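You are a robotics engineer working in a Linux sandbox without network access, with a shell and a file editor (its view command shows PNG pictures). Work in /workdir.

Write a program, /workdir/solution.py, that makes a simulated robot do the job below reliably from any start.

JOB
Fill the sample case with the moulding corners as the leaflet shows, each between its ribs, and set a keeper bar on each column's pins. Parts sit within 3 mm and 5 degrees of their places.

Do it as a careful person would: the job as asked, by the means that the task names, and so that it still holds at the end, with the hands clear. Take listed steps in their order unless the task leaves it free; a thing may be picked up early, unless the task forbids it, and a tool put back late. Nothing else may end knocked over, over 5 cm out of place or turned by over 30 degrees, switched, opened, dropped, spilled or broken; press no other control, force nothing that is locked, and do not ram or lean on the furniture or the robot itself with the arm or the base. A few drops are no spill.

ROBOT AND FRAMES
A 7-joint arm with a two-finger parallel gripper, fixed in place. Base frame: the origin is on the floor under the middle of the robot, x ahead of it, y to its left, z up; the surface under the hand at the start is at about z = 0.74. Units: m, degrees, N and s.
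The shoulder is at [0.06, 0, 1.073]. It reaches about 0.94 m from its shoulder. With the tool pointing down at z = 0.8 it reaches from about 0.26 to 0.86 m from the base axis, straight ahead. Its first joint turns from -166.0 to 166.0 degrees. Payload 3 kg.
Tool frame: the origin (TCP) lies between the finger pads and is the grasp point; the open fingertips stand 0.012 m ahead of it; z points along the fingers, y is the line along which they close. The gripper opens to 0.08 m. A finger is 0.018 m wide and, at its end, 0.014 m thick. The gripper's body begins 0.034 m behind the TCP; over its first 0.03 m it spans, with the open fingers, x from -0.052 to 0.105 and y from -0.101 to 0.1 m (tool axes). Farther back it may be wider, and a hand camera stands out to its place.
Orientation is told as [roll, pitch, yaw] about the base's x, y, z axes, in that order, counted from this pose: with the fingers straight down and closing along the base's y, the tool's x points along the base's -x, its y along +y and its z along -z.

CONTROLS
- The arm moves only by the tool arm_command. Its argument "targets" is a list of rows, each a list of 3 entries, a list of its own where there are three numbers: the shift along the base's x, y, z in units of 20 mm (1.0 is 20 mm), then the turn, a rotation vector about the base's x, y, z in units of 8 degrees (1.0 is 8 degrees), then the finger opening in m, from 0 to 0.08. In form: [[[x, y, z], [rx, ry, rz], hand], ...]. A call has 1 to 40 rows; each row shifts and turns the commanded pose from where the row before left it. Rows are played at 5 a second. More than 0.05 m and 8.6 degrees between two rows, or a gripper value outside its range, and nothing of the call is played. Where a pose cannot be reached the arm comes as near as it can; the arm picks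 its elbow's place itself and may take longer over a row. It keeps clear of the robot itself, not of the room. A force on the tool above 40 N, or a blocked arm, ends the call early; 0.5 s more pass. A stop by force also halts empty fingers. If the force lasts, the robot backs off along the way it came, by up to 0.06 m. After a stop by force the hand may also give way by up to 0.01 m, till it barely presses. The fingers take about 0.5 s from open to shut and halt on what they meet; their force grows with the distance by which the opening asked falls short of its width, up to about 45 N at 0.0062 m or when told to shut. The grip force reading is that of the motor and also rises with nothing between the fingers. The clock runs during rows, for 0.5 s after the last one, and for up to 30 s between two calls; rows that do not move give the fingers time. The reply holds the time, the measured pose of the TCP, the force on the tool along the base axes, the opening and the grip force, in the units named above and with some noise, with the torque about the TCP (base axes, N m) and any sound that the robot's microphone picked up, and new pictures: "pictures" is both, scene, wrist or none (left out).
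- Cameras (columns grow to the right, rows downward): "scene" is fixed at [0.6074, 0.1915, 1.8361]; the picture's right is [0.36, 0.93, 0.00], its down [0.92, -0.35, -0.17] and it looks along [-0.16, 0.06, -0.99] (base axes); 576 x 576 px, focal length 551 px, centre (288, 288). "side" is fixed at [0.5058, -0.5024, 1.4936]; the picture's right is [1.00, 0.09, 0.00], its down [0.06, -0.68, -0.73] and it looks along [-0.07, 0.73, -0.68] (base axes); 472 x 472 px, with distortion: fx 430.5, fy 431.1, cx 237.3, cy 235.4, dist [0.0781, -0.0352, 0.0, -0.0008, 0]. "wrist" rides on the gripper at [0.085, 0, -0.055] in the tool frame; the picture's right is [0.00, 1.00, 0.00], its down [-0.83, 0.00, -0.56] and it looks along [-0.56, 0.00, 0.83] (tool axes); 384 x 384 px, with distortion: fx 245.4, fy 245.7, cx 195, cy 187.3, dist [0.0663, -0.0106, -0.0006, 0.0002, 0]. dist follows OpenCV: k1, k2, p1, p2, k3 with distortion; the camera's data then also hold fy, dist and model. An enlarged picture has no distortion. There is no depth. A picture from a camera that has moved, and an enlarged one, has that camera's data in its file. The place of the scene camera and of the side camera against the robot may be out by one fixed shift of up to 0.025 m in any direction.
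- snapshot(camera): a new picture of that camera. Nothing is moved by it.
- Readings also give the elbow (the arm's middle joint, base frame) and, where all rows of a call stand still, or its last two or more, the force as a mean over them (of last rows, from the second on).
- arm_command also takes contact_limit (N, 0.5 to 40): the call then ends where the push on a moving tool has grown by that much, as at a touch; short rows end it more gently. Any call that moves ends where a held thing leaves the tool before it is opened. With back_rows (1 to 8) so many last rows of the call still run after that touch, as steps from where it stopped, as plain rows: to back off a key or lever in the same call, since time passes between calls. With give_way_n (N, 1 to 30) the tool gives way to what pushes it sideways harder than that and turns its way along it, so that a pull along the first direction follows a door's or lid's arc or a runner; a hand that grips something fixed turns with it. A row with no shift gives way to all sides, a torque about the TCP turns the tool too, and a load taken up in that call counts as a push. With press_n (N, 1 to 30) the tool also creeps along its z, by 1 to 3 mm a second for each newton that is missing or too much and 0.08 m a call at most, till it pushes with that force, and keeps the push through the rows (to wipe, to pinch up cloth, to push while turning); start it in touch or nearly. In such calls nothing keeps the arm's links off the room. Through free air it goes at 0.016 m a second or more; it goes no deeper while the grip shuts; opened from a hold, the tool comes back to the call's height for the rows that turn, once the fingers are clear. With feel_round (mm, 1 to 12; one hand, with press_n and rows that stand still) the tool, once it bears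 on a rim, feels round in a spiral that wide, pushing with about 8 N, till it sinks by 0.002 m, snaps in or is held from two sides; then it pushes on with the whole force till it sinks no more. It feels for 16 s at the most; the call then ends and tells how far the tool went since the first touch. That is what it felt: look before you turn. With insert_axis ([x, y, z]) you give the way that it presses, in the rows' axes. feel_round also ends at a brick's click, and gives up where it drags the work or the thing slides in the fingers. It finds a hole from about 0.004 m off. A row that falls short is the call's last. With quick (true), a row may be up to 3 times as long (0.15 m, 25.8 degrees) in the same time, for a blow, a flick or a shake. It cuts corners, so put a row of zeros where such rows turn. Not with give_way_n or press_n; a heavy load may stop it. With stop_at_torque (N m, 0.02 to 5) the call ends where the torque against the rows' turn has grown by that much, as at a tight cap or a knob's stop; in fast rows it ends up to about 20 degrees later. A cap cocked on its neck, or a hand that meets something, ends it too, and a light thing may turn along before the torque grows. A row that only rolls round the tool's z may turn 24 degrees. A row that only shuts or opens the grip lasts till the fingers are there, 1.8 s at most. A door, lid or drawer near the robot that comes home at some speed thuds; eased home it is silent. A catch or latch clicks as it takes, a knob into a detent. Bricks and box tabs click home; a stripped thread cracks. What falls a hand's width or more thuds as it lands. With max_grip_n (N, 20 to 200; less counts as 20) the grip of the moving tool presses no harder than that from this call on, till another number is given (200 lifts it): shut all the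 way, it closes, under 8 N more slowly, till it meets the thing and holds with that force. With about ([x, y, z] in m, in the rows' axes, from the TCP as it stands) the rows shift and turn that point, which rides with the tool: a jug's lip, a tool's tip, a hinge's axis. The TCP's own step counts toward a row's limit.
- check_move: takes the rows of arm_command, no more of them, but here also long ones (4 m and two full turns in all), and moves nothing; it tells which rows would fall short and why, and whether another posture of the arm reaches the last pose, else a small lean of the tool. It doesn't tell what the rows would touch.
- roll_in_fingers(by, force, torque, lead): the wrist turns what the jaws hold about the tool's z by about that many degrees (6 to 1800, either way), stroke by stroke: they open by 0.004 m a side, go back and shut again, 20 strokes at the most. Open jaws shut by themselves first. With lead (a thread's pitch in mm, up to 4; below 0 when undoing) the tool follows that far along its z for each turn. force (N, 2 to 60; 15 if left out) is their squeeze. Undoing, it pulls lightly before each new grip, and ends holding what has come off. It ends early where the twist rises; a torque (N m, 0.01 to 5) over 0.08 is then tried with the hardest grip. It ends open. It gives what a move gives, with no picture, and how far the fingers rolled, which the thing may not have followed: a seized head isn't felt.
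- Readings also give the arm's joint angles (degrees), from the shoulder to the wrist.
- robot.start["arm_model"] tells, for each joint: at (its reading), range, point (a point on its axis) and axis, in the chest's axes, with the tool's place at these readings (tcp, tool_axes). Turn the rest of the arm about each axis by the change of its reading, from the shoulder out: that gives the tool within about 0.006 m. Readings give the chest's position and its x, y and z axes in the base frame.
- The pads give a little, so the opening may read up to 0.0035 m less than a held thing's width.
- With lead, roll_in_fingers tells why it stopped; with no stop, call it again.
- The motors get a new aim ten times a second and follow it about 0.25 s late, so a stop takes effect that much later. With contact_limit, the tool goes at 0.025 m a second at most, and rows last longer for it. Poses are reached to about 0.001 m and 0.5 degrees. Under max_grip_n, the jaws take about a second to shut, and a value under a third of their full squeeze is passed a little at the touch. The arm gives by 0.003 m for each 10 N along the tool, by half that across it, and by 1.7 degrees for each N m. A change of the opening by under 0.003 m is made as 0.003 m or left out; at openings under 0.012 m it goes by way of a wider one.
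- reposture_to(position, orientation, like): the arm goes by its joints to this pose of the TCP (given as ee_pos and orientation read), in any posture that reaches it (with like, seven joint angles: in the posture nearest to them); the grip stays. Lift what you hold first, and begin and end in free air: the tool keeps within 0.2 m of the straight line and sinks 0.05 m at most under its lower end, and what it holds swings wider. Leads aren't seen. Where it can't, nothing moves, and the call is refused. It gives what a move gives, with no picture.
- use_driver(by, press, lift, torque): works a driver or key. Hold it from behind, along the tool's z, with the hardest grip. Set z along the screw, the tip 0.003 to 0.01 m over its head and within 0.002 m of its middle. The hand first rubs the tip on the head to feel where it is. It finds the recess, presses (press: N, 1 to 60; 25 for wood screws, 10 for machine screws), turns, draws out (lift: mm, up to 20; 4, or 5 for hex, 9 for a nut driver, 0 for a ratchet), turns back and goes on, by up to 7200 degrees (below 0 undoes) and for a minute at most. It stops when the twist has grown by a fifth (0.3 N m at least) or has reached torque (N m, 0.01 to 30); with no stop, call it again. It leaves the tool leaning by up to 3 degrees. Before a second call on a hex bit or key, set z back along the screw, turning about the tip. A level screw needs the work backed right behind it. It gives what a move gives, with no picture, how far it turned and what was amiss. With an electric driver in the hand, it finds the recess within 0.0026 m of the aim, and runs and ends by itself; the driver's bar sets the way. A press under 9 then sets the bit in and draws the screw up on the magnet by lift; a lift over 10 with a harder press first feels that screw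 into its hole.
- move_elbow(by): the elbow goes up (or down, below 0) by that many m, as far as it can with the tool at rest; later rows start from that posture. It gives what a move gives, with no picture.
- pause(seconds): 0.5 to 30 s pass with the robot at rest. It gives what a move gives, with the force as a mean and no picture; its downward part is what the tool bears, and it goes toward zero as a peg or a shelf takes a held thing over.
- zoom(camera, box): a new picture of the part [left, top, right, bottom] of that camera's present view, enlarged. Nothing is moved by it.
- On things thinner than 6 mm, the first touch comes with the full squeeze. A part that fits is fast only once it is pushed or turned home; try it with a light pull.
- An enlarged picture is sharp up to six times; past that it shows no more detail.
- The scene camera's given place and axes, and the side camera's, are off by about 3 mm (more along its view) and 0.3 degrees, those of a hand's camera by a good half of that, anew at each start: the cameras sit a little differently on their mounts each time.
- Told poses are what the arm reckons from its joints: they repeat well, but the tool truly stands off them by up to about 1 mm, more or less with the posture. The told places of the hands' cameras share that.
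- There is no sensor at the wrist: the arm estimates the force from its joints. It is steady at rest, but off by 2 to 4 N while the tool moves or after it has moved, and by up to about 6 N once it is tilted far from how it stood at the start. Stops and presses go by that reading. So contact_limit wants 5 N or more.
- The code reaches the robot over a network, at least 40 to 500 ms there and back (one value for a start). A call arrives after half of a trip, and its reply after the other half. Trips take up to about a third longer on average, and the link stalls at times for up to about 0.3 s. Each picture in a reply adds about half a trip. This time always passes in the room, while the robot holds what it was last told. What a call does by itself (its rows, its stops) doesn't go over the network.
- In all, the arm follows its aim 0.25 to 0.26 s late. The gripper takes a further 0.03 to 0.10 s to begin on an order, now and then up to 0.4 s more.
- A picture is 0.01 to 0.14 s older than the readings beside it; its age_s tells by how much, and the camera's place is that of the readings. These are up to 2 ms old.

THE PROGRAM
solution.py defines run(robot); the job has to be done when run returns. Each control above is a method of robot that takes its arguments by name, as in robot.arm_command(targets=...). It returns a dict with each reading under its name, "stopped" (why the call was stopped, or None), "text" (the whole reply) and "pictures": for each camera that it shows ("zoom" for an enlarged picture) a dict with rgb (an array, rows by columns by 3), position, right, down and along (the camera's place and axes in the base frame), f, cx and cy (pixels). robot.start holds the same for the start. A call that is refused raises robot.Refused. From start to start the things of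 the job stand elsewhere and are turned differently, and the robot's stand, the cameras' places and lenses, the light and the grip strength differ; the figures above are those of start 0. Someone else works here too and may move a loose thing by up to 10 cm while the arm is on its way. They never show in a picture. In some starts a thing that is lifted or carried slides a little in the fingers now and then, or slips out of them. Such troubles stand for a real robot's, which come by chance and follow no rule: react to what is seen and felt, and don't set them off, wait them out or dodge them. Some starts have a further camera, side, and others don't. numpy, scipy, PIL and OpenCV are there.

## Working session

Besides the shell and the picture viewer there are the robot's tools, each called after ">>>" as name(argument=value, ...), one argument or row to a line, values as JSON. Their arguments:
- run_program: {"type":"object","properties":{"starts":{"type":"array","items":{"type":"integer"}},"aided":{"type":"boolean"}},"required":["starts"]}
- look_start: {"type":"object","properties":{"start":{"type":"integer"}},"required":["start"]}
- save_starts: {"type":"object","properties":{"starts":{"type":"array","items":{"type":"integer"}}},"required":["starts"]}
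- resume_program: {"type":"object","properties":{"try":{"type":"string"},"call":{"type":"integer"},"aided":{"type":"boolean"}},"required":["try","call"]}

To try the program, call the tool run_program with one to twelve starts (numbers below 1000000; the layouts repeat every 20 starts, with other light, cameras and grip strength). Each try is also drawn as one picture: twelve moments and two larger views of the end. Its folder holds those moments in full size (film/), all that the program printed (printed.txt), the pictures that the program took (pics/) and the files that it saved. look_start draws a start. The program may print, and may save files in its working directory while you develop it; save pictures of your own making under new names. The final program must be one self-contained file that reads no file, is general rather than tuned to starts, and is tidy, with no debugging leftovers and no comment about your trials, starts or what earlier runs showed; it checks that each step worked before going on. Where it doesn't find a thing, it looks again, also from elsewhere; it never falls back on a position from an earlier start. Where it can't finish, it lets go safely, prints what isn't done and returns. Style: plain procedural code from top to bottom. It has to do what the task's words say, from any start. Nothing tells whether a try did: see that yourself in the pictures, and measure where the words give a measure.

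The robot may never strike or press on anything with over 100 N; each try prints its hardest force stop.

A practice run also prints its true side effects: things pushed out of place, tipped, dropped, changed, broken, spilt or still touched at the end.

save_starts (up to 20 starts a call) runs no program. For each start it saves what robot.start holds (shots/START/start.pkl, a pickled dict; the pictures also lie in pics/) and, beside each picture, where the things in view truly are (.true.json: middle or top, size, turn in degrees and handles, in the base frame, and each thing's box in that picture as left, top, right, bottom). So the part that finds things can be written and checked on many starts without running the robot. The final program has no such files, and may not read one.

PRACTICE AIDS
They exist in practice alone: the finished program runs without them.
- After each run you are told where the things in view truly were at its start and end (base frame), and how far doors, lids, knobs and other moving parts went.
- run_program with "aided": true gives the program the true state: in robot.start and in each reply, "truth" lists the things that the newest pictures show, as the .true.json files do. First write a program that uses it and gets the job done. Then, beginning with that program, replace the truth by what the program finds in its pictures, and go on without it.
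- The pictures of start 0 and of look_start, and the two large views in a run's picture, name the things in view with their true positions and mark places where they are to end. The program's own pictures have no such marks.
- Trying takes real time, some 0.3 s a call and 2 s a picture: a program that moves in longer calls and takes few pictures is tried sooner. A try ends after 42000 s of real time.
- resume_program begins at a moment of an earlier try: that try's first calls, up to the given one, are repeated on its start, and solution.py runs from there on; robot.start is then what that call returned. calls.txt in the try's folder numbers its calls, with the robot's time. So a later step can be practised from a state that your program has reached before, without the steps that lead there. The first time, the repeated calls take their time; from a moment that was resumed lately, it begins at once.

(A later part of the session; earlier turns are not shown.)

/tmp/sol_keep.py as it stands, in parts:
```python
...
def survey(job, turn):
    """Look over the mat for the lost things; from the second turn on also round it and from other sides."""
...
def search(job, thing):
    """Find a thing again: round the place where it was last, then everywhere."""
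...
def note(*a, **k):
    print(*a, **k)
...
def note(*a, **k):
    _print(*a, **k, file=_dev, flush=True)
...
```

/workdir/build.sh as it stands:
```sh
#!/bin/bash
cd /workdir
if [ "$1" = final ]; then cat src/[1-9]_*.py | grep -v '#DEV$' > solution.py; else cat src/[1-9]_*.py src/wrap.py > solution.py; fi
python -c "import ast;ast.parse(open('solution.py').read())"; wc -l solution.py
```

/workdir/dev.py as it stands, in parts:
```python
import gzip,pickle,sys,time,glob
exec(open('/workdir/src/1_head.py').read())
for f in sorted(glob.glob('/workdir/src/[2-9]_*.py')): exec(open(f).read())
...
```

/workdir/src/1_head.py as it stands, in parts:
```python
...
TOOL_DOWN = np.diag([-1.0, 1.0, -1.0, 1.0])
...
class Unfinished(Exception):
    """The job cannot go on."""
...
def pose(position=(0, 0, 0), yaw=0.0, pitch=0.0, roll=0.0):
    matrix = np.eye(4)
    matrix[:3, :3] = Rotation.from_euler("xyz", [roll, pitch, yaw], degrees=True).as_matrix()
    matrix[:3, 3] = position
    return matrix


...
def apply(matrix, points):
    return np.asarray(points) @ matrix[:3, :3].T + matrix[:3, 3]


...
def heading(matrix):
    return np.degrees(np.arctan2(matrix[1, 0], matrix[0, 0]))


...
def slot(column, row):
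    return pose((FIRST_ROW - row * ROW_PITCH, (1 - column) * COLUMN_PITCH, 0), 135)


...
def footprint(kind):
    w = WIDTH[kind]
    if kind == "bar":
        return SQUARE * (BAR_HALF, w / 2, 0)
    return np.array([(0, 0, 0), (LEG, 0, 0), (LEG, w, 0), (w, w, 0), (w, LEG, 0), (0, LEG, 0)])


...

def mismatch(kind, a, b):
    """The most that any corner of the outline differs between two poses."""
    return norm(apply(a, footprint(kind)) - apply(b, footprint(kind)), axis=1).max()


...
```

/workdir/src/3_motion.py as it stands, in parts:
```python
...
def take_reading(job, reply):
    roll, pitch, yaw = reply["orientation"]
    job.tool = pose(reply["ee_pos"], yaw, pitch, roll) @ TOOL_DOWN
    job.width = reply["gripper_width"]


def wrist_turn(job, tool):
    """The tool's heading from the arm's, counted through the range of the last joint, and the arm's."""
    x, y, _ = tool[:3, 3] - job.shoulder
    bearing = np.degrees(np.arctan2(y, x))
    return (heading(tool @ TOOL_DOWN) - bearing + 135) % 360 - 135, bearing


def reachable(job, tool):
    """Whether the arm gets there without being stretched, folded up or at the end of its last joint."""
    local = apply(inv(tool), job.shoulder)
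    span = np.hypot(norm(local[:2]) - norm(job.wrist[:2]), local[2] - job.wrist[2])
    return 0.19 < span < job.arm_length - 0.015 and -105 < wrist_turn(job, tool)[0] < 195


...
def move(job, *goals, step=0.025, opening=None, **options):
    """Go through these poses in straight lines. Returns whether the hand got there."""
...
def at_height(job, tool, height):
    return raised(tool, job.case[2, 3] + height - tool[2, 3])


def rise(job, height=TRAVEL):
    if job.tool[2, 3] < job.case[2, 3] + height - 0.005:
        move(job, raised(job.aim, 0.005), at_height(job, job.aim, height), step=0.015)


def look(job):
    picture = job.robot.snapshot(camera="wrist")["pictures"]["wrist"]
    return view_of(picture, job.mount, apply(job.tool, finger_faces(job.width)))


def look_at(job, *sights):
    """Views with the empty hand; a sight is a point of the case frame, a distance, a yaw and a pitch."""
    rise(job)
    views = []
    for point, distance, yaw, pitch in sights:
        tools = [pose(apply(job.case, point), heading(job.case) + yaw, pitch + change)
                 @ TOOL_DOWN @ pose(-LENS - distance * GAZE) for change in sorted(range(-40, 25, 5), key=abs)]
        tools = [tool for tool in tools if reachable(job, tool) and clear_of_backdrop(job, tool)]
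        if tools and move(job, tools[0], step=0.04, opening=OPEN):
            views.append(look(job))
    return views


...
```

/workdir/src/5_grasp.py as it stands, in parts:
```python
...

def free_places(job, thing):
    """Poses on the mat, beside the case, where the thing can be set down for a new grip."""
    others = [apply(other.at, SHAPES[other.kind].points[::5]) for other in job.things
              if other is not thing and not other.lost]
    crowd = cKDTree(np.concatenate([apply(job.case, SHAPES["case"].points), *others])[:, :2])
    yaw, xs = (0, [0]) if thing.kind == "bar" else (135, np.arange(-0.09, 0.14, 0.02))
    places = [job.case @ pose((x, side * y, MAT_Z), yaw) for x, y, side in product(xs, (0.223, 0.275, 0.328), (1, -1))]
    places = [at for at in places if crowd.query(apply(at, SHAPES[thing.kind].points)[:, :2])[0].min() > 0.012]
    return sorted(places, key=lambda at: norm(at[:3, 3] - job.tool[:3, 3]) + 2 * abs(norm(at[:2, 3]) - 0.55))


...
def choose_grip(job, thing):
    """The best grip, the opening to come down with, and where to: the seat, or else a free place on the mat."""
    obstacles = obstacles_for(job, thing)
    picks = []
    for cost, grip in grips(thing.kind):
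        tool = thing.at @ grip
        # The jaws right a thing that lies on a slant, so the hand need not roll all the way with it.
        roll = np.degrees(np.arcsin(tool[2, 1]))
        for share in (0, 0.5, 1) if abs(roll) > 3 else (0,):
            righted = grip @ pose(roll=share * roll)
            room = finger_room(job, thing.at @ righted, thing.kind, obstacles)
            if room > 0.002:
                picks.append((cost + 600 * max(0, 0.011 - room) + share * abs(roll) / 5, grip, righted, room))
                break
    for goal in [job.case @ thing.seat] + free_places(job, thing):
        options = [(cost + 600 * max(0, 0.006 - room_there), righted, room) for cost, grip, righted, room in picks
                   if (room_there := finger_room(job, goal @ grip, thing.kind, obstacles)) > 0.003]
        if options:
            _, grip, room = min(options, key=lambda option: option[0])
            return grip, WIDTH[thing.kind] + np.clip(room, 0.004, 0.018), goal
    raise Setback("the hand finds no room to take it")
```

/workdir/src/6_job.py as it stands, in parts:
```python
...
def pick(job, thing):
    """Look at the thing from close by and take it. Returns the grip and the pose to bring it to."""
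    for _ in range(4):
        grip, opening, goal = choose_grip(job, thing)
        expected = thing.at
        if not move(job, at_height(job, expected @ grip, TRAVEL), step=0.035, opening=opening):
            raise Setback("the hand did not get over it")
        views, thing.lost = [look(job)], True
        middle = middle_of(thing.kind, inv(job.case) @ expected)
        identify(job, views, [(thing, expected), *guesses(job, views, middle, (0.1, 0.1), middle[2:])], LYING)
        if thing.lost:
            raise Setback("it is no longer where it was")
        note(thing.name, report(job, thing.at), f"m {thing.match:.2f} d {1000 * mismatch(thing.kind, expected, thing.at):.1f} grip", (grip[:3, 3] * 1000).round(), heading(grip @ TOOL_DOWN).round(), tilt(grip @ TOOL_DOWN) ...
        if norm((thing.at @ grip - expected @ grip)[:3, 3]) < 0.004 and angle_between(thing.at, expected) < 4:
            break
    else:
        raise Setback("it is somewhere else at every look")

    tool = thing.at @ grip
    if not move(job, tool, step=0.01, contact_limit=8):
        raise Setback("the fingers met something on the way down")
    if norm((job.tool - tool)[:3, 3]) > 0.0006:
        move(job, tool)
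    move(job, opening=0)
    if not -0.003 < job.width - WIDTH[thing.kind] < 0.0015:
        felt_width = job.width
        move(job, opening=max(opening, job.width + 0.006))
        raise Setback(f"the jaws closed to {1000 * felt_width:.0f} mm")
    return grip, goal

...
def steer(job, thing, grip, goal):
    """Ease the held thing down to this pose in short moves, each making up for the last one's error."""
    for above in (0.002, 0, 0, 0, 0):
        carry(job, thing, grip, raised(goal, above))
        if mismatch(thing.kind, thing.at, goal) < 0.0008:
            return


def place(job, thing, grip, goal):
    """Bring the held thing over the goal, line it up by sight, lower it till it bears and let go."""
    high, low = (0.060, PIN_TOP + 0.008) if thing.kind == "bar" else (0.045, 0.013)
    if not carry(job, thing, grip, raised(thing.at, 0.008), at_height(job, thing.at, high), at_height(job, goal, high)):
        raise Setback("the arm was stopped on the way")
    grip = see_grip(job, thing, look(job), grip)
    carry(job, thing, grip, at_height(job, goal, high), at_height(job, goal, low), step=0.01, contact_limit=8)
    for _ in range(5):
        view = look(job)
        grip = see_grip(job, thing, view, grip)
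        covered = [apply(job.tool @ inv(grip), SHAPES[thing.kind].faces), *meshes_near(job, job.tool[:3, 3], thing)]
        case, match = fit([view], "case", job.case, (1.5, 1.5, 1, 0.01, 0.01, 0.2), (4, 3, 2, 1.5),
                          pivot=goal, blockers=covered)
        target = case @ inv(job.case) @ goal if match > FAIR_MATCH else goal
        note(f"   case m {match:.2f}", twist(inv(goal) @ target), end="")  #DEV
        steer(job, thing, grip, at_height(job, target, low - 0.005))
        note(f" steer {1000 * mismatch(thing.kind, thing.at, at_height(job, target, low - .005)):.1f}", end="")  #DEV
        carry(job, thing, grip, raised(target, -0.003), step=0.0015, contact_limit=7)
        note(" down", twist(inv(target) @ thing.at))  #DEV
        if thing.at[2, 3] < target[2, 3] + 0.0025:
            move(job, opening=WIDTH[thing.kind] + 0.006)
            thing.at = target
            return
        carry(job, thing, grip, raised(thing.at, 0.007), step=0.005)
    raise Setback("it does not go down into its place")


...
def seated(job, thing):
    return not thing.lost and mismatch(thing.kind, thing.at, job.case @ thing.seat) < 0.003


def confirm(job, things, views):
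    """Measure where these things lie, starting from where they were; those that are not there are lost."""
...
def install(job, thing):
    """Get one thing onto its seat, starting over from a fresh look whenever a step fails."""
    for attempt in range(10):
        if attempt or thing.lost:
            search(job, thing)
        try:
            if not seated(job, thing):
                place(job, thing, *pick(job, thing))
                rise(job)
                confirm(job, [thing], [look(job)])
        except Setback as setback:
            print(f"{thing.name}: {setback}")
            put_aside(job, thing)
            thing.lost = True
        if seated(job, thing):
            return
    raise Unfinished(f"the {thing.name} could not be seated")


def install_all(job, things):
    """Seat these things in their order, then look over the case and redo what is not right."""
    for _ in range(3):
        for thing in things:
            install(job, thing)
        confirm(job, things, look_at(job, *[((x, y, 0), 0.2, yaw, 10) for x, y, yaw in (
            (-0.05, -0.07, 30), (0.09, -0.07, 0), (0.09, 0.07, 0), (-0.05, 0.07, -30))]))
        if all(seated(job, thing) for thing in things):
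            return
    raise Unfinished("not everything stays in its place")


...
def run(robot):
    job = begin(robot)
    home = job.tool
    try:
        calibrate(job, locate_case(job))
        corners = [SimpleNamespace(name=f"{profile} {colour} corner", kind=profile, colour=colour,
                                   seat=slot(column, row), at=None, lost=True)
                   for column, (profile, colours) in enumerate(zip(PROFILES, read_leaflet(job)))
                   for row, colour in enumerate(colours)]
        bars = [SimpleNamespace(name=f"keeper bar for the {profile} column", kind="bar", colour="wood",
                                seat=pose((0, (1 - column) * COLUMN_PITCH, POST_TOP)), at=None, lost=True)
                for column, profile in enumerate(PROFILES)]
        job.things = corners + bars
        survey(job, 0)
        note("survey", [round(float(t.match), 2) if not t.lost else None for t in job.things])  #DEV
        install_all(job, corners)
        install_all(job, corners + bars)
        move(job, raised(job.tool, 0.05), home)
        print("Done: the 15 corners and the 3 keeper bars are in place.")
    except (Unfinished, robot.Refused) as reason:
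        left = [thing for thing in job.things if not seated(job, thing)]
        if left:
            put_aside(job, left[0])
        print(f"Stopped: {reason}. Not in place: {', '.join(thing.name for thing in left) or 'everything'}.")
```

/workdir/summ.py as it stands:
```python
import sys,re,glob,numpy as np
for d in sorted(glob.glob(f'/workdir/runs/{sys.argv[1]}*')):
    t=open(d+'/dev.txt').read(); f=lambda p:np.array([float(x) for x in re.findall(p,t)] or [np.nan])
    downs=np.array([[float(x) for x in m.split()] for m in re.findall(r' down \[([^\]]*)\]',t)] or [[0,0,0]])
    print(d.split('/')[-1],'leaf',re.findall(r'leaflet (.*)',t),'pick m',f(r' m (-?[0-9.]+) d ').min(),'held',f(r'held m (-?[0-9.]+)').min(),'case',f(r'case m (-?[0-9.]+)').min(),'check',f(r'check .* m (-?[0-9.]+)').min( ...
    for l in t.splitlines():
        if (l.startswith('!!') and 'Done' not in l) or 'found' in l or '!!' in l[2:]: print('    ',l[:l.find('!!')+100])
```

View /workdir/v/a.png

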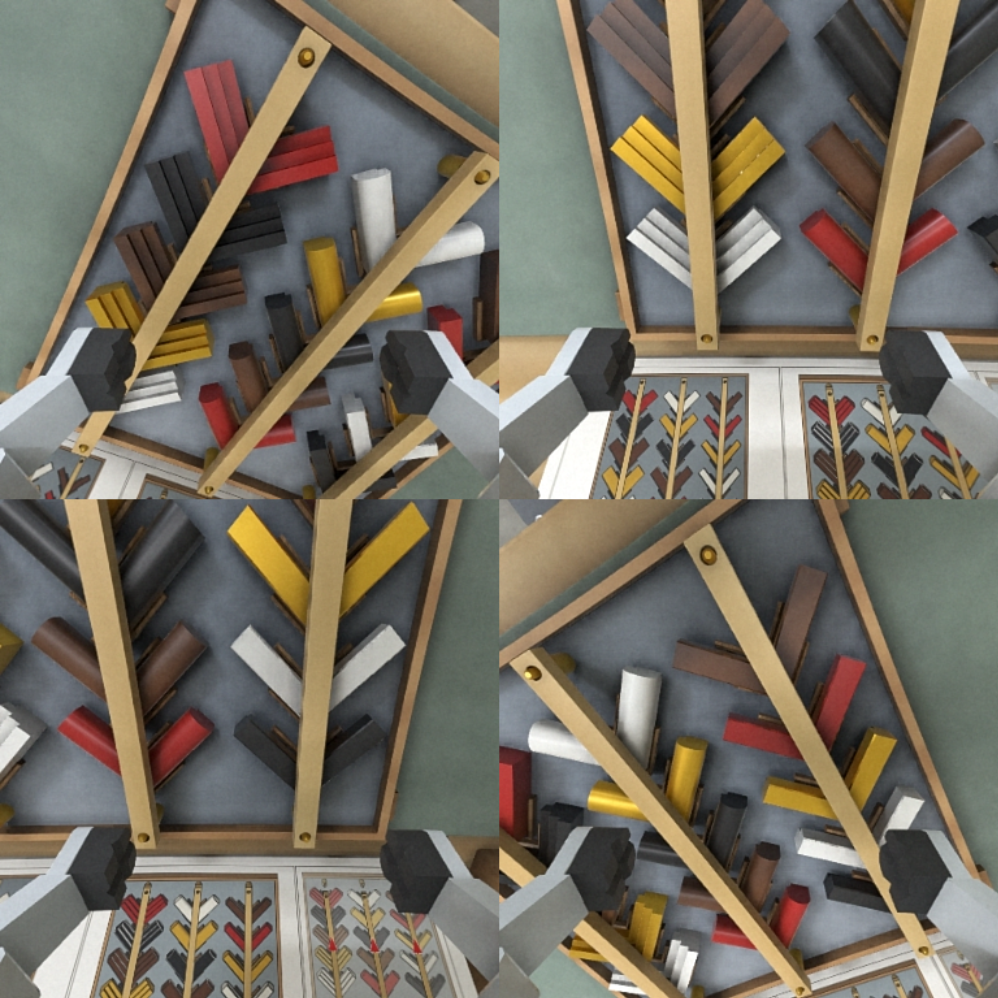

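```bash
cd /workdir && python - <<'E'
import re
def sub(f,a,b):
    s=open(f).read(); assert s.count(a)==1,(f,a,s.count(a)); open(f,'w').write(s.replace(a,b))
m='src/3_motion.py'
sub(m,'''    job.width = reply["gripper_width"]
''','''    job.width, job.joints = reply["gripper_width"], reply["joint angles"]
''')
sub(m,'''def reachable(job, tool):
    """Whether the arm gets there without being stretched, folded up or at the end of its last joint."""
    local = apply(inv(tool), job.shoulder)
    span = np.hypot(norm(local[:2]) - norm(job.wrist[:2]), local[2] - job.wrist[2])
    return 0.19 < span < job.arm_length - 0.015 and -105 < wrist_turn(job, tool)[0] < 195
''','''def span(job, tool):
    """The distance from the shoulder to the wrist."""
    local = apply(inv(tool), job.shoulder)
    return np.hypot(norm(local[:2]) - norm(job.wrist[:2]), local[2] - job.wrist[2])


def reachable(job, tool):
    """Whether the arm gets there without being stretched, folded up or at the end of its last joint."""
    return 0.19 < span(job, tool) < job.arm_length - 0.015 and -105 < wrist_turn(job, tool)[0] < 195
''')
sub(m,'''def look(job):
''','''def unwind(job):
    """The upper arm twists little by little: straighten it, high over the case, before a joint runs out."""
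    if abs(job.joints[2]) > 50:
        rise(job, 0.12)
        tool = job.case @ pose((-0.02, 0, 0.2)) @ TOOL_DOWN
        move(job, tool, step=0.04)
        turn, bearing = wrist_turn(job, tool)
        take_reading(job, job.robot.reposture_to(
            position=tool[:3, 3].tolist(), orientation=[0.0, 0.0, float(heading(job.case))],
            like=[float(angle) for angle in (bearing, 10, 0, 130, 0, 40, -turn)]))
        job.aim = job.tool
        note("!! unwound", job.joints)  #DEV


def look(job):
''')
sub(m,'''    rise(job)
    views = []
''','''    rise(job)
    unwind(job)
    views = []
''')
g='src/5_grasp.py'
sub(g,'''                picks.append((cost + 600 * max(0, 0.011 - room) + share * abs(roll) / 5, grip, righted, room))
''','''                cost += cramp(job, tool, room - 0.005) + share * abs(roll) / 5
                cost += 4 * sum(np.allclose(righted[:3, 3], other[:3, 3], atol=0.003) for other in thing.failed)
                picks.append((cost, grip, righted, room))
''')
sub(g,'''        options = [(cost + 600 * max(0, 0.006 - room_there), righted, room) for cost, grip, righted, room in picks
''','''        options = [(cost + cramp(job, goal @ grip, room_there), righted, room) for cost, grip, righted, room in picks
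''')
sub(g,'''def free_places(''','''def cramp(job, tool, room):
    """The cost of a pose that folds the arm tightly or leaves the fingers little room."""
    return 150 * max(0, 0.25 - span(job, tool)) + 600 * max(0, 0.006 - room)


def free_places(''')
j='src/6_job.py'
sub(j,'''    if not move(job, tool, step=0.01, contact_limit=8):
        raise''','''    if not move(job, tool, step=0.01, contact_limit=8):
        thing.failed.append(grip)
        raise''')
sub(j,'''    for _ in range(4):
        grip, opening, goal''','''    unwind(job)
    for _ in range(4):
        grip, opening, goal''')
sub(j,'''        if mismatch(thing.kind, thing.at, goal) < 0.0008:
            return''','''        if not above and mismatch(thing.kind, thing.at, goal, axes=2) < 0.0008:
            return''')
sub(j,"at_height(job, target, low - .005)):.1f}","at_height(job, target, low - .005), 2):.1f}")
sub('src/1_head.py','''def mismatch(kind, a, b):
    """The most that any corner of the outline differs between two poses."""
    return norm(apply(a, footprint(kind)) - apply(b, footprint(kind)), axis=1).max()''','''def mismatch(kind, a, b, axes=3):
    """The most that any corner of the outline differs between two poses; with two axes, as seen from above."""
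    return norm((apply(a, footprint(kind)) - apply(b, footprint(kind)))[:, :axes], axis=1).max()''')
sub(j,'''        if attempt or thing.lost:
            search(job, thing)
''','''        if attempt % 3 == 2:  # its neighbours may have been moved
            for other in job.things:
                other.lost = not seated(job, other)
            survey(job, 0)
        if attempt or thing.lost:
            search(job, thing)
''')
sub(j,'''def install_all(job, things):
    """Seat these things in their order, then look over the case and redo what is not right."""
    for _ in range(3):
        for thing in things:
            install(job, thing)
        confirm(job, things, look_at(job, *[((x, y, 0), 0.2, yaw, 10) for x, y, yaw in (
            (-0.05, -0.07, 30), (0.09, -0.07, 0), (0.09, 0.07, 0), (-0.05, 0.07, -30))]))
        if all(seated(job, thing) for thing in things):
            return
''','''def inspect(job, things):
    """Look over the whole case, and more closely where in doubt. Returns whether these things are seated."""
    confirm(job, things, look_at(job, *[((x, y, 0), 0.2, yaw, 10) for x, y, yaw in (
        (-0.08, -0.05, 30), (0.08, -0.06, 0), (0.08, 0.06, 0), (-0.08, 0.05, -30))]))
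    for thing in things:
        if not seated(job, thing):
            search(job, thing)
    return all(seated(job, thing) for thing in things)


def install_all(job, things):
    """Seat these things in their order, then look over the case and redo what is not right."""
    for _ in range(3):
        for thing in things:
            install(job, thing)
        if inspect(job, things):
            return
''')
sub(j,"seat=slot(column, row), at=None, lost=True)","seat=slot(column, row), at=None, lost=True, failed=[])")
sub(j,"POST_TOP)), at=None, lost=True)","POST_TOP)), at=None, lost=True, failed=[])")
sub(j,'''        install_all(job, corners + bars)
''','''        install_all(job, bars)
        if not inspect(job, corners):
            raise Unfinished("a corner has shifted under its keeper bar")
''')
E
./build.sh
```

```text
1039 solution.py
```

>>> run_program(
  starts=[13,0,2,3,5,6,7,9],
)

```text
start 13: the program ran to its end; ended at 526 s after 320 calls; force stops 2, the hardest at 40 N; side effects: none; picture: runs/011_start13/film.png
truly, at the start (base frame, m): flat black corner sample middle [0.4, 0.223, 0.76], turned -90.0 degrees; flat white corner sample middle [0.318, -0.223, 0.76], turned 90.0 degrees; flat gold corner sample middle [0.48, 0.223, 0.76], turned -90.0 degrees; flat red corner sample middle [0.4, -0.223, 0.76], turned -90.0 degrees; flat brown corner sample middle [0.56, 0.328, 0.76], turned -90.0 degrees; keeper bar middle [0.437, 0.412, 0.757], turned -90.0 degrees; round red corner sample middle [0.479, -0.328, 0.76], turned 90.0 degrees; round brown corner sample middle [0.319, 0.223, 0.76], turned -90.0 degrees; round black corner sample middle [0.559, -0.223, 0.76], turned -90.0 degrees; round gold corner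 sample middle [0.399, 0.328, 0.76], turned -90.0 degrees; round white corner sample middle [0.319, -0.328, 0.76], turned 90.0 degrees; keeper bar middle [0.437, -0.398, 0.757], turned -90.0 degrees; stepped white corner sample middle [0.477, 0.328, 0.76], turned -90.0 degrees; stepped gold corner sample middle [0.397, -0.328, 0.76], turned -90.0 degrees; stepped brown corner sample middle [0.557, 0.223, 0.76], turned -90.0 degrees; stepped black corner sample middle [0.321, 0.328, 0.76], turned 90.0 degrees
truly, at the end (base frame, m): flat black corner sample middle [0.535, 0.1, 0.77], turned -90.0 degrees; flat white corner sample middle [0.486, 0.1, 0.77], turned -90.0 degrees; flat gold corner sample middle [0.438, 0.1, 0.77], turned -90.0 degrees; flat red corner sample middle [0.39, 0.099, 0.77], turned -90.0 degrees; flat brown corner sample middle [0.342, 0.1, 0.77], turned -90.0 degrees; keeper bar middle [0.437, 0.101, 0.785], turned -90.0 degrees; round red corner sample middle [0.533, 0.0, 0.77], turned -90.0 degrees; round brown corner sample middle [0.484, 0.0, 0.77], turned -90.0 degrees; round black corner sample middle [0.436, 0.0, 0.77], turned -90.0 degrees; round gold corner sample middle [0.389, 0.0, 0.77], turned -90.0 degrees; round white corner sample middle [0.34, 0.0, 0.77], turned -90.0 degrees; keeper bar middle [0.436, 0.0, 0.785], turned -90.0 degrees; stepped white corner sample middle [0.532, -0.1, 0.77], turned -90.0 degrees; stepped gold corner sample middle [0.483, -0.1, 0.77], turned -90.0 degrees; stepped brown corner sample middle [0.435, -0.1, 0.77], turned -90.0 degrees; stepped black corner sample middle [0.387, -0.1, 0.77], turned -90.0 degrees
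Done: the 15 corners and the 3 keeper bars are in place.

start 0: the program ran to its end; ended at 695 s after 429 calls; force stops 1, the hardest at 40 N; side effects: none; picture: runs/011_start0/film.png
truly, at the start (base frame, m): flat black corner sample middle [0.231, 0.405, 0.76], turned -45.0 degrees; flat white corner sample middle [0.489, 0.032, 0.76], turned 135.0 degrees; flat gold corner sample middle [0.288, 0.462, 0.76], turned -45.0 degrees; flat red corner sample middle [0.547, 0.09, 0.76], turned -45.0 degrees; flat brown corner sample middle [0.27, 0.593, 0.76], turned -45.0 degrees; keeper bar middle [0.124, 0.565, 0.757], turned -45.0 degrees; round red corner sample middle [0.677, 0.072, 0.76], turned 135.0 degrees; round brown corner sample middle [0.174, 0.348, 0.76], turned -45.0 degrees; round black corner sample middle [0.659, 0.202, 0.76], turned -45.0 degrees; round gold corner sample middle [0.156, 0.479, 0.76], turned -45.0 degrees; round white corner sample middle [0.564, -0.042, 0.76], turned 135.0 degrees; keeper bar middle [0.697, -0.008, 0.757], turned -45.0 degrees; stepped white corner sample middle [0.212, 0.534, 0.76], turned -45.0 degrees; stepped gold corner sample middle [0.619, 0.014, 0.76], turned -45.0 degrees; stepped brown corner sample middle [0.342, 0.516, 0.76], turned -45.0 degrees; stepped black corner sample middle [0.101, 0.423, 0.76], turned 135.0 degrees
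truly, at the end (base frame, m): flat black corner sample middle [0.413, 0.413, 0.77], turned -45.0 degrees; flat white corner sample middle [0.379, 0.379, 0.77], turned -45.0 degrees; flat gold corner sample middle [0.346, 0.345, 0.77], turned -45.0 degrees; flat red corner sample middle [0.311, 0.311, 0.77], turned -45.0 degrees; flat brown corner sample middle [0.277, 0.277, 0.77], turned -45.0 degrees; keeper bar middle [0.345, 0.345, 0.785], turned -45.0 degrees; round red corner sample middle [0.482, 0.341, 0.77], turned -45.0 degrees; round brown corner sample middle [0.449, 0.307, 0.77], turned -45.0 degrees; round black corner sample middle [0.415, 0.274, 0.77], turned -45.0 degrees; round gold corner sample middle [0.381, 0.239, 0.77], turned -45.0 degrees; round white corner sample middle [0.347, 0.205, 0.77], turned -45.0 degrees; keeper bar middle [0.696, -0.009, 0.757], turned -45.0 degrees; stepped white corner sample middle [0.552, 0.27, 0.77], turned -45.0 degrees; stepped gold corner sample middle [0.519, 0.236, 0.77], turned -45.0 degrees; stepped brown corner sample middle [0.485, 0.202, 0.77], turned -45.0 degrees; stepped black corner sample middle [0.451, 0.168, 0.77], turned -45.0 degrees
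keeper bar for the round column: it slipped out of the fingers
keeper bar for the round column: the fingers met something on the way down
keeper bar for the round column: the fingers met something on the way down
keeper bar for the round column: the fingers met something on the way down
keeper bar for the round column: the fingers met something on the way down
keeper bar for the round column: the fingers met something on the way down
keeper bar for the round column: the fingers met something on the way down
keeper bar for the round column: the fingers met something on the way down
keeper bar for the round column: the fingers met something on the way down
keeper bar for the round column: the fingers met something on the way down
Stopped: the keeper bar for the round column could not be seated. Not in place: keeper bar for the round column, keeper bar for the stepped column.

start 2: the program ran to its end; ended at 558 s after 349 calls; force stops 1, the hardest at 40 N; side effects: none; picture: runs/011_start2/film.png
truly, at the start (base frame, m): flat black corner sample middle [0.161, 0.476, 0.76], turned -45.0 degrees; flat white corner sample middle [0.418, 0.102, 0.76], turned 135.0 degrees; flat gold corner sample middle [0.217, 0.533, 0.76], turned -45.0 degrees; flat red corner sample middle [0.476, 0.161, 0.76], turned -45.0 degrees; flat brown corner sample middle [0.199, 0.663, 0.76], turned -45.0 degrees; keeper bar middle [0.053, 0.636, 0.757], turned -45.0 degrees; round red corner sample middle [0.606, 0.142, 0.76], turned 135.0 degrees; round brown corner sample middle [0.103, 0.418, 0.76], turned -45.0 degrees; round black corner sample middle [0.588, 0.273, 0.76], turned -45.0 degrees; round gold corner sample middle [0.085, 0.549, 0.76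], turned -45.0 degrees; round white corner sample middle [0.493, 0.029, 0.76], turned 135.0 degrees; keeper bar middle [0.626, 0.063, 0.757], turned -45.0 degrees; stepped white corner sample middle [0.141, 0.605, 0.76], turned -45.0 degrees; stepped gold corner sample middle [0.548, 0.084, 0.76], turned -45.0 degrees; stepped brown corner sample middle [0.272, 0.587, 0.76], turned -45.0 degrees; stepped black corner sample middle [0.03, 0.494, 0.76], turned 135.0 degrees
truly, at the end (base frame, m): flat black corner sample middle [0.343, 0.485, 0.77], turned -45.0 degrees; flat white corner sample middle [0.308, 0.45, 0.77], turned -45.0 degrees; flat gold corner sample middle [0.274, 0.416, 0.77], turned -45.0 degrees; flat red corner sample middle [0.241, 0.382, 0.77], turned -45.0 degrees; flat brown corner sample middle [0.207, 0.348, 0.77], turned -45.0 degrees; keeper bar middle [0.273, 0.415, 0.785], turned -45.0 degrees; round red corner sample middle [0.412, 0.413, 0.77], turned -45.0 degrees; round brown corner sample middle [0.378, 0.379, 0.77], turned -45.0 degrees; round black corner sample middle [0.344, 0.345, 0.77], turned -45.0 degrees; round gold corner sample middle [0.309, 0.311, 0.77], turned -45.0 degrees; round white corner sample middle [0.276, 0.276, 0.77], turned -45.0 degrees; keeper bar middle [0.344, 0.345, 0.785], turned -45.0 degrees; stepped white corner sample middle [0.482, 0.341, 0.77], turned -45.0 degrees; stepped gold corner sample middle [0.448, 0.307, 0.77], turned -45.0 degrees; stepped brown corner sample middle [0.415, 0.272, 0.77], turned -45.0 degrees; stepped black corner sample middle [0.379, 0.238, 0.77], turned -45.0 degrees
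round red corner: it slipped out of the fingers
Done: the 15 corners and the 3 keeper bars are in place.

start 3: the program ran to its end; ended at 610 s after 338 calls; force stops 2, the hardest at 43 N; side effects: none; picture: runs/011_start3/film.png
truly, at the start (base frame, m): flat black corner sample middle [0.196, 0.441, 0.76], turned -45.0 degrees; flat white corner sample middle [0.453, 0.067, 0.76], turned 135.0 degrees; flat gold corner sample middle [0.253, 0.497, 0.76], turned -45.0 degrees; flat red corner sample middle [0.511, 0.125, 0.76], turned -45.0 degrees; flat brown corner sample middle [0.235, 0.628, 0.76], turned -45.0 degrees; keeper bar middle [0.088, 0.6, 0.757], turned -45.0 degrees; round red corner sample middle [0.642, 0.107, 0.76], turned 135.0 degrees; round brown corner sample middle [0.138, 0.383, 0.76], turned -45.0 degrees; round black corner sample middle [0.623, 0.237, 0.76], turned -45.0 degrees; round gold corner sample middle [0.121, 0.514, 0.76], turned -45.0 degrees; round white corner sample middle [0.528, -0.006, 0.76], turned 135.0 degrees; keeper bar middle [0.661, 0.028, 0.757], turned -45.0 degrees; stepped white corner sample middle [0.176, 0.569, 0.76], turned -45.0 degrees; stepped gold corner sample middle [0.584, 0.049, 0.76], turned -45.0 degrees; stepped brown corner sample middle [0.307, 0.552, 0.76], turned -45.0 degrees; stepped black corner sample middle [0.066, 0.459, 0.76], turned 135.0 degrees
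truly, at the end (base frame, m): flat black corner sample middle [0.378, 0.449, 0.77], turned -45.0 degrees; flat white corner sample middle [0.344, 0.415, 0.77], turned -45.0 degrees; flat gold corner sample middle [0.309, 0.381, 0.77], turned -46.0 degrees; flat red corner sample middle [0.276, 0.347, 0.77], turned -46.0 degrees; flat brown corner sample middle [0.242, 0.313, 0.77], turned -46.0 degrees; keeper bar middle [0.309, 0.38, 0.785], turned -45.0 degrees; round red corner sample middle [0.447, 0.377, 0.77], turned -46.0 degrees; round brown corner sample middle [0.413, 0.343, 0.77], turned -46.0 degrees; round black corner sample middle [0.379, 0.309, 0.77], turned -45.0 degrees; round gold corner sample middle [0.346, 0.275, 0.77], turned -46.0 degrees; round white corner sample middle [0.311, 0.241, 0.77], turned -44.0 degrees; keeper bar middle [0.38, 0.309, 0.785], turned -45.0 degrees; stepped white corner sample middle [0.517, 0.305, 0.77], turned -45.0 degrees; stepped gold corner sample middle [0.483, 0.271, 0.77], turned -44.0 degrees; stepped brown corner sample middle [0.449, 0.238, 0.77], turned -45.0 degrees; stepped black corner sample middle [0.415, 0.203, 0.77], turned -45.0 degrees
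round white corner: it slipped out of the fingers
Done: the 15 corners and the 3 keeper bars are in place.

start 5: the program ran to its end; ended at 512 s after 325 calls; force stops 1, the hardest at 40 N; side effects: none; picture: runs/011_start5/film.png
truly, at the start (base frame, m): flat black corner sample middle [0.196, 0.441, 0.76], turned -45.0 degrees; flat white corner sample middle [0.453, 0.067, 0.76], turned 135.0 degrees; flat gold corner sample middle [0.253, 0.497, 0.76], turned -45.0 degrees; flat red corner sample middle [0.511, 0.125, 0.76], turned -45.0 degrees; flat brown corner sample middle [0.235, 0.628, 0.76], turned -45.0 degrees; keeper bar middle [0.088, 0.6, 0.757], turned -45.0 degrees; round red corner sample middle [0.642, 0.107, 0.76], turned 135.0 degrees; round brown corner sample middle [0.138, 0.383, 0.76], turned -45.0 degrees; round black corner sample middle [0.623, 0.237, 0.76], turned -45.0 degrees; round gold corner sample middle [0.121, 0.514, 0.76], turned -45.0 degrees; round white corner sample middle [0.528, -0.006, 0.76], turned 135.0 degrees; keeper bar middle [0.661, 0.028, 0.757], turned -45.0 degrees; stepped white corner sample middle [0.176, 0.569, 0.76], turned -45.0 degrees; stepped gold corner sample middle [0.584, 0.049, 0.76], turned -45.0 degrees; stepped brown corner sample middle [0.307, 0.552, 0.76], turned -45.0 degrees; stepped black corner sample middle [0.066, 0.459, 0.76], turned 135.0 degrees
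truly, at the end (base frame, m): flat black corner sample middle [0.378, 0.448, 0.77], turned -45.0 degrees; flat white corner sample middle [0.344, 0.415, 0.77], turned -45.0 degrees; flat gold corner sample middle [0.31, 0.38, 0.77], turned -45.0 degrees; flat red corner sample middle [0.276, 0.346, 0.77], turned -45.0 degrees; flat brown corner sample middle [0.242, 0.312, 0.77], turned -45.0 degrees; keeper bar middle [0.309, 0.38, 0.785], turned -45.0 degrees; round red corner sample middle [0.448, 0.376, 0.77], turned -45.0 degrees; round brown corner sample middle [0.413, 0.343, 0.77], turned -45.0 degrees; round black corner sample middle [0.38, 0.308, 0.77], turned -45.0 degrees; round gold corner sample middle [0.346, 0.275, 0.77], turned -45.0 degrees; round white corner sample middle [0.311, 0.241, 0.77], turned -45.0 degrees; keeper bar middle [0.38, 0.309, 0.785], turned -45.0 degrees; stepped white corner sample middle [0.517, 0.306, 0.77], turned -45.0 degrees; stepped gold corner sample middle [0.484, 0.271, 0.77], turned -45.0 degrees; stepped brown corner sample middle [0.449, 0.237, 0.77], turned -45.0 degrees; stepped black corner sample middle [0.416, 0.204, 0.77], turned -45.0 degrees
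Done: the 15 corners and the 3 keeper bars are in place.

start 6: the program ran to its end; ended at 601 s after 360 calls; force stops 1, the hardest at 40 N; side effects: none; picture: runs/011_start6/film.png
truly, at the start (base frame, m): flat black corner sample middle [0.231, 0.405, 0.76], turned -45.0 degrees; flat white corner sample middle [0.489, 0.032, 0.76], turned 135.0 degrees; flat gold corner sample middle [0.288, 0.462, 0.76], turned -45.0 degrees; flat red corner sample middle [0.547, 0.09, 0.76], turned -45.0 degrees; flat brown corner sample middle [0.27, 0.593, 0.76], turned -45.0 degrees; keeper bar middle [0.124, 0.565, 0.757], turned -45.0 degrees; round red corner sample middle [0.677, 0.072, 0.76], turned 135.0 degrees; round brown corner sample middle [0.174, 0.348, 0.76], turned -45.0 degrees; round black corner sample middle [0.659, 0.202, 0.76], turned -45.0 degrees; round gold corner sample middle [0.156, 0.479, 0.76], turned -45.0 degrees; round white corner sample middle [0.564, -0.042, 0.76], turned 135.0 degrees; keeper bar middle [0.697, -0.008, 0.757], turned -45.0 degrees; stepped white corner sample middle [0.212, 0.534, 0.76], turned -45.0 degrees; stepped gold corner sample middle [0.619, 0.014, 0.76], turned -45.0 degrees; stepped brown corner sample middle [0.342, 0.516, 0.76], turned -45.0 degrees; stepped black corner sample middle [0.101, 0.423, 0.76], turned 135.0 degrees
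truly, at the end (base frame, m): flat black corner sample middle [0.413, 0.413, 0.77], turned -45.0 degrees; flat white corner sample middle [0.379, 0.379, 0.77], turned -45.0 degrees; flat gold corner sample middle [0.345, 0.344, 0.77], turned -45.0 degrees; flat red corner sample middle [0.311, 0.311, 0.77], turned -45.0 degrees; flat brown corner sample middle [0.277, 0.277, 0.77], turned -45.0 degrees; keeper bar middle [0.345, 0.344, 0.785], turned -45.0 degrees; round red corner sample middle [0.484, 0.341, 0.77], turned -45.0 degrees; round brown corner sample middle [0.449, 0.308, 0.77], turned -45.0 degrees; round black corner sample middle [0.414, 0.273, 0.77], turned -45.0 degrees; round gold corner sample middle [0.38, 0.239, 0.77], turned -46.0 degrees; round white corner sample middle [0.346, 0.206, 0.77], turned -45.0 degrees; keeper bar middle [0.415, 0.273, 0.785], turned -45.0 degrees; stepped white corner sample middle [0.553, 0.27, 0.77], turned -45.0 degrees; stepped gold corner sample middle [0.518, 0.236, 0.77], turned -45.0 degrees; stepped brown corner sample middle [0.485, 0.202, 0.77], turned -45.0 degrees; stepped black corner sample middle [0.451, 0.168, 0.77], turned -45.0 degrees
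keeper bar for the flat column: the jaws closed to 0 mm
keeper bar for the flat column: the fingers met something on the way down
Done: the 15 corners and the 3 keeper bars are in place.

start 7: the program ran to its end; ended at 605 s after 369 calls; force stops 0; side effects: none; picture: runs/011_start7/film.png
truly, at the start (base frame, m): flat black corner sample middle [0.231, 0.476, 0.76], turned -45.0 degrees; flat white corner sample middle [0.489, 0.102, 0.76], turned 135.0 degrees; flat gold corner sample middle [0.288, 0.533, 0.76], turned -45.0 degrees; flat red corner sample middle [0.547, 0.161, 0.76], turned -45.0 degrees; flat brown corner sample middle [0.27, 0.663, 0.76], turned -45.0 degrees; keeper bar middle [0.124, 0.636, 0.757], turned -45.0 degrees; round red corner sample middle [0.677, 0.142, 0.76], turned 135.0 degrees; round brown corner sample middle [0.174, 0.418, 0.76], turned -45.0 degrees; round black corner sample middle [0.659, 0.273, 0.76], turned -45.0 degrees; round gold corner sample middle [0.156, 0.549, 0.76], turned -45.0 degrees; round white corner sample middle [0.564, 0.029, 0.76], turned 135.0 degrees; keeper bar middle [0.697, 0.063, 0.757], turned -45.0 degrees; stepped white corner sample middle [0.212, 0.605, 0.76], turned -45.0 degrees; stepped gold corner sample middle [0.619, 0.084, 0.76], turned -45.0 degrees; stepped brown corner sample middle [0.342, 0.587, 0.76], turned -45.0 degrees; stepped black corner sample middle [0.101, 0.494, 0.76], turned 135.0 degrees
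truly, at the end (base frame, m): flat black corner sample middle [0.413, 0.484, 0.77], turned -45.0 degrees; flat white corner sample middle [0.379, 0.45, 0.77], turned -45.0 degrees; flat gold corner sample middle [0.345, 0.416, 0.77], turned -45.0 degrees; flat red corner sample middle [0.311, 0.382, 0.77], turned -45.0 degrees; flat brown corner sample middle [0.277, 0.348, 0.77], turned -45.0 degrees; keeper bar middle [0.344, 0.415, 0.785], turned -45.0 degrees; round red corner sample middle [0.483, 0.412, 0.77], turned -45.0 degrees; round brown corner sample middle [0.448, 0.379, 0.77], turned -45.0 degrees; round black corner sample middle [0.415, 0.344, 0.77], turned -45.0 degrees; round gold corner sample middle [0.381, 0.31, 0.77], turned -45.0 degrees; round white corner sample middle [0.347, 0.276, 0.77], turned -45.0 degrees; keeper bar middle [0.415, 0.344, 0.785], turned -45.0 degrees; stepped white corner sample middle [0.553, 0.34, 0.77], turned -45.0 degrees; stepped gold corner sample middle [0.519, 0.307, 0.77], turned -45.0 degrees; stepped brown corner sample middle [0.485, 0.273, 0.77], turned -45.0 degrees; stepped black corner sample middle [0.45, 0.239, 0.77], turned -45.0 degrees
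round white corner: it slipped out of the fingers
stepped white corner: it slipped out of the fingers
Done: the 15 corners and the 3 keeper bars are in place.

start 9: the program ran to its end; ended at 578 s after 320 calls; force stops 0; side effects: none; picture: runs/011_start9/film.png
truly, at the start (base frame, m): flat black corner sample middle [0.231, 0.617, 0.76], turned -45.0 degrees; flat white corner sample middle [0.489, 0.244, 0.76], turned 135.0 degrees; flat gold corner sample middle [0.288, 0.674, 0.76], turned -45.0 degrees; flat red corner sample middle [0.547, 0.302, 0.76], turned -45.0 degrees; flat brown corner sample middle [0.27, 0.805, 0.76], turned -45.0 degrees; keeper bar middle [0.124, 0.777, 0.757], turned -45.0 degrees; round red corner sample middle [0.677, 0.284, 0.76], turned 135.0 degrees; round brown corner sample middle [0.174, 0.56, 0.76], turned -45.0 degrees; round black corner sample middle [0.659, 0.414, 0.76], turned -45.0 degrees; round gold corner sample middle [0.156, 0.691, 0.76], turned -45.0 degrees; round white corner sample middle [0.564, 0.171, 0.76], turned 135.0 degrees; keeper bar middle [0.697, 0.204, 0.757], turned -45.0 degrees; stepped white corner sample middle [0.212, 0.746, 0.76], turned -45.0 degrees; stepped gold corner sample middle [0.619, 0.226, 0.76], turned -45.0 degrees; stepped brown corner sample middle [0.342, 0.729, 0.76], turned -45.0 degrees; stepped black corner sample middle [0.101, 0.635, 0.76], turned 135.0 degrees
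truly, at the end (base frame, m): flat black corner sample middle [0.413, 0.625, 0.77], turned -45.0 degrees; flat white corner sample middle [0.379, 0.591, 0.77], turned -45.0 degrees; flat gold corner sample middle [0.345, 0.557, 0.77], turned -45.0 degrees; flat red corner sample middle [0.311, 0.523, 0.77], turned -45.0 degrees; flat brown corner sample middle [0.278, 0.488, 0.77], turned -45.0 degrees; keeper bar middle [0.345, 0.556, 0.785], turned -45.0 degrees; round red corner sample middle [0.483, 0.553, 0.77], turned -45.0 degrees; round brown corner sample middle [0.449, 0.519, 0.77], turned -45.0 degrees; round black corner sample middle [0.415, 0.485, 0.77], turned -45.0 degrees; round gold corner sample middle [0.38, 0.451, 0.77], turned -45.0 degrees; round white corner sample middle [0.346, 0.417, 0.77], turned -45.0 degrees; keeper bar middle [0.416, 0.485, 0.785], turned -45.0 degrees; stepped white corner sample middle [0.552, 0.482, 0.77], turned -45.0 degrees; stepped gold corner sample middle [0.519, 0.447, 0.77], turned -46.0 degrees; stepped brown corner sample middle [0.485, 0.412, 0.77], turned -45.0 degrees; stepped black corner sample middle [0.451, 0.38, 0.77], turned -45.0 degrees
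Done: the 15 corners and the 3 keeper bars are in place.
```

```bash
cd /workdir; python summ.py 011
```

```text
011_start0 leaf ['0.3 True'] pick m 0.61 held 0.55 case 0.46 check 0.45 off 1.1 steer 0.8 descents 17 blocked 1 
     !! unwound [35.9, -10.7, 1.4, 148.7, 0.2, 41.9, -7.8]
        case m 0.63 [ 0.1  0.1 -0.3] [0. 0. 0.] steer 0.4!! # 176 stopped in row 8: the force on the tool passed its limit at 40 N (the readings are from aft
     !! unwound [35.6, -10.7, 1.6, 148.7, 0.8, 42.0, -8.2]
     !! # 284 stopped in row 4: the held thing left the tool; the commanded pose is now the measured one
     !! keeper bar for the round column: it slipped out of the fingers
        found [  -1.6 -396.2  -10.8] yaw -0.4 tilt 10.0 0.85
     !! # 296 stopped in row 9: the force on the tool changed by as much as was asked; the commanded pose
     !! keeper bar for the round column: the fingers met something on the way down
        found [  -1.5 -399.4  -10.4] yaw -0.3 tilt 8.2 0.85
     !! # 320 stopped in row 9: the force on the tool changed by as much as was asked; the commanded pose
     !! keeper bar for the round column: the fingers met something on the way down
        found [  -1.5 -396.2  -10.5] yaw -0.3 tilt 10.5 0.85
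     !! # 332 stopped in row 9: the force on the tool changed by as much as was asked; the commanded pose
     !! keeper bar for the round column: the fingers met something on the way down
        found [  -1.4 -399.5  -10.8] yaw -0.4 tilt 8.7 0.84
     !! # 344 stopped in row 9: the force on the tool changed by as much as was asked; the commanded pose
     !! keeper bar for the round column: the fingers met something on the way down
        found [  -1.5 -399.5  -10.7] yaw -0.4 tilt 8.2 0.84
     !! # 368 stopped in row 9: the force on the tool changed by as much as was asked; the commanded pose
     !! keeper bar for the round column: the fingers met something on the way down
        found [  -1.5 -399.3  -10.5] yaw -0.4 tilt 7.5 0.85
     !! # 380 stopped in row 9: the force on the tool changed by as much as was asked; the commanded pose
     !! keeper bar for the round column: the fingers met something on the way down
        found [  -1.6 -396.1  -10.1] yaw -0.4 tilt 10.8 0.86
     !! # 392 stopped in row 9: the force on the tool changed by as much as was asked; the commanded pose
     !! keeper bar for the round column: the fingers met something on the way down
        found [  -1.7 -399.5   -9.9] yaw -0.4 tilt 8.3 0.85
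     !! # 416 stopped in row 9: the force on the tool changed by as much as was asked; the commanded pose
     !! keeper bar for the round column: the fingers met something on the way down
        found [  -1.5 -396.3  -10.3] yaw -0.4 tilt 10.5 0.86
     !! # 428 stopped in row 9: the force on the tool changed by as much as was asked; the commanded pose
     !! keeper bar for the round column: the fingers met something on the way down
     !! Stopped: the keeper bar for the round column could not be seated. Not in place: keeper bar for th
011_start13 leaf ['0.32 True'] pick m 0.6 held 0.49 case 0.44 check 0.47 off 1.5 steer 0.8 descents 18 blocked 0 
        case m 0.54 [ 0.2 -0.6 -0.1] [-0.   0.   0.1] steer 0.1!! # 125 stopped in row 8: the force on the tool passed its limit at 40 N (the readings are from aft
     !! unwound [-0.2, -23.7, 0.1, 161.0, 0.0, 42.7, -0.2]
        case m 0.62 [ 0.4 -0.6  0.2] [0.  0.  0.1] steer 0.4!! # 157 stopped in row 8: the force on the tool passed its limit at 40 N (the readings are from aft
     !! unwound [-0.2, -23.9, 0.0, 161.3, 0.2, 42.4, -0.4]
011_start2 leaf ['0.41 True'] pick m 0.51 held 0.46 case 0.4 check 0.39 off 1.4 steer 1.5 descents 19 blocked 1 
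     !! # 105 stopped in row 10: the held thing left the tool; the commanded pose is now the measured one
     !! round red corner: it slipped out of the fingers
        found [  37.8 -284.4    1.9] yaw 2.3 tilt 15.4 0.72
     !! unwound [48.9, -11.0, 1.8, 148.9, 0.8, 42.0, 5.2]
        case m 0.59 [ 0.2  0.2 -0.3] [-0.   0.   0.1] steer 0.3!! # 189 stopped in row 7: the force on the tool passed its limit at 40 N (the readings are from aft
     !! unwound [49.1, -11.0, 1.7, 149.0, 0.6, 41.9, 5.1]
011_start3 leaf ['0.41 True'] pick m 0.57 held 0.47 case 0.44 check 0.43 off 1.5 steer 1.1 descents 18 blocked 0 
        case m 0.62 [ 0.4  0.2 -0.3] [-0.  0.  0.] steer 0.3!! # 153 stopped in row 7: the force on the tool passed its limit at 43 N (the readings are from aft
     !! unwound [42.3, -11.4, 1.6, 149.5, 0.6, 41.8, -1.3]
     !! # 164 stopped in row 6: the held thing left the tool; the commanded pose is now the measured one
     !! round white corner: it slipped out of the fingers
        found [-132.  -335.4   -8.8] yaw -36.0 tilt 0.4 0.76
        case m 0.60 [ 0.5 -0.1 -0.3] [-0.   0.   0.1] steer 0.4!! # 182 stopped in row 7: the force on the tool passed its limit at 40 N (the readings are from aft
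     !! unwound [42.4, -11.4, 1.6, 149.3, 0.1, 42.0, -1.0]
011_start5 leaf ['0.31 True'] pick m 0.57 held 0.5 case 0.46 check 0.48 off 1.8 steer 0.8 descents 19 blocked 1 
        case m 0.68 [ 0.3 -0.1 -0. ] [0. 0. 0.] steer 0.8!! # 95 stopped in row 8: the force on the tool passed its limit at 40 N (the readings are from afte
     !! unwound [42.4, -11.5, 1.5, 149.4, 0.7, 42.0, -1.7]
     !! unwound [42.2, -11.5, 1.7, 149.4, 0.6, 41.9, -1.6]
011_start6 leaf ['0.44 True'] pick m 0.55 held 0.49 case 0.44 check 0.44 off 1.4 steer 0.7 descents 18 blocked 0 
     !! unwound [35.7, -10.8, 1.4, 148.8, 0.6, 42.0, -8.1]
     !! unwound [36.1, -10.8, 1.0, 148.8, 0.6, 42.1, -8.2]
     !! keeper bar for the flat column: the jaws closed to 0 mm
        found [-25.2 343.4 -10.7] yaw 0.4 tilt 3.3 0.84
     !! # 277 stopped in row 9: the force on the tool changed by as much as was asked; the commanded pose
     !! keeper bar for the flat column: the fingers met something on the way down
        found [-25.2 345.2 -10.4] yaw 0.3 tilt 6.7 0.82
        case m 0.57 [ 0.2  0.3 -0. ] [-0.  -0.   0.1] steer 0.5!! # 310 stopped in row 13: the force on the tool passed its limit at 40 N (the readings are from af
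011_start7 leaf ['0.16 True'] pick m 0.55 held 0.33 case 0.5 check 0.43 off 7.1 steer 1.3 descents 19 blocked 0 
     !! # 48 stopped in row 5: the force on the tool changed by as much as was asked; the commanded pose 
     !! unwound [40.5, -3.3, 3.6, 140.2, 0.1, 43.2, -1.1]
        found [ 66.5 110.6   5.8] yaw 135.8 tilt 1.6 0.66
     !! # 189 stopped in row 6: the held thing left the tool; the commanded pose is now the measured one
     !! round white corner: it slipped out of the fingers
        found [-131.2 -339.3   -9.1] yaw -39.7 tilt 1.1 0.8
     !! unwound [38.6, -3.3, 5.5, 140.3, 0.5, 42.8, -1.4]
     !! # 219 stopped in row 8: the held thing left the tool; the commanded pose is now the measured one
     !! stepped white corner: it slipped out of the fingers
        found [ 70.1 259.2 -10.1] yaw 125.6 tilt 0.3 0.67
011_start9 leaf ['0.37 True'] pick m 0.47 held 0.45 case 0.41 check 0.4 off 1.8 steer 1.0 descents 18 blocked 0 
```

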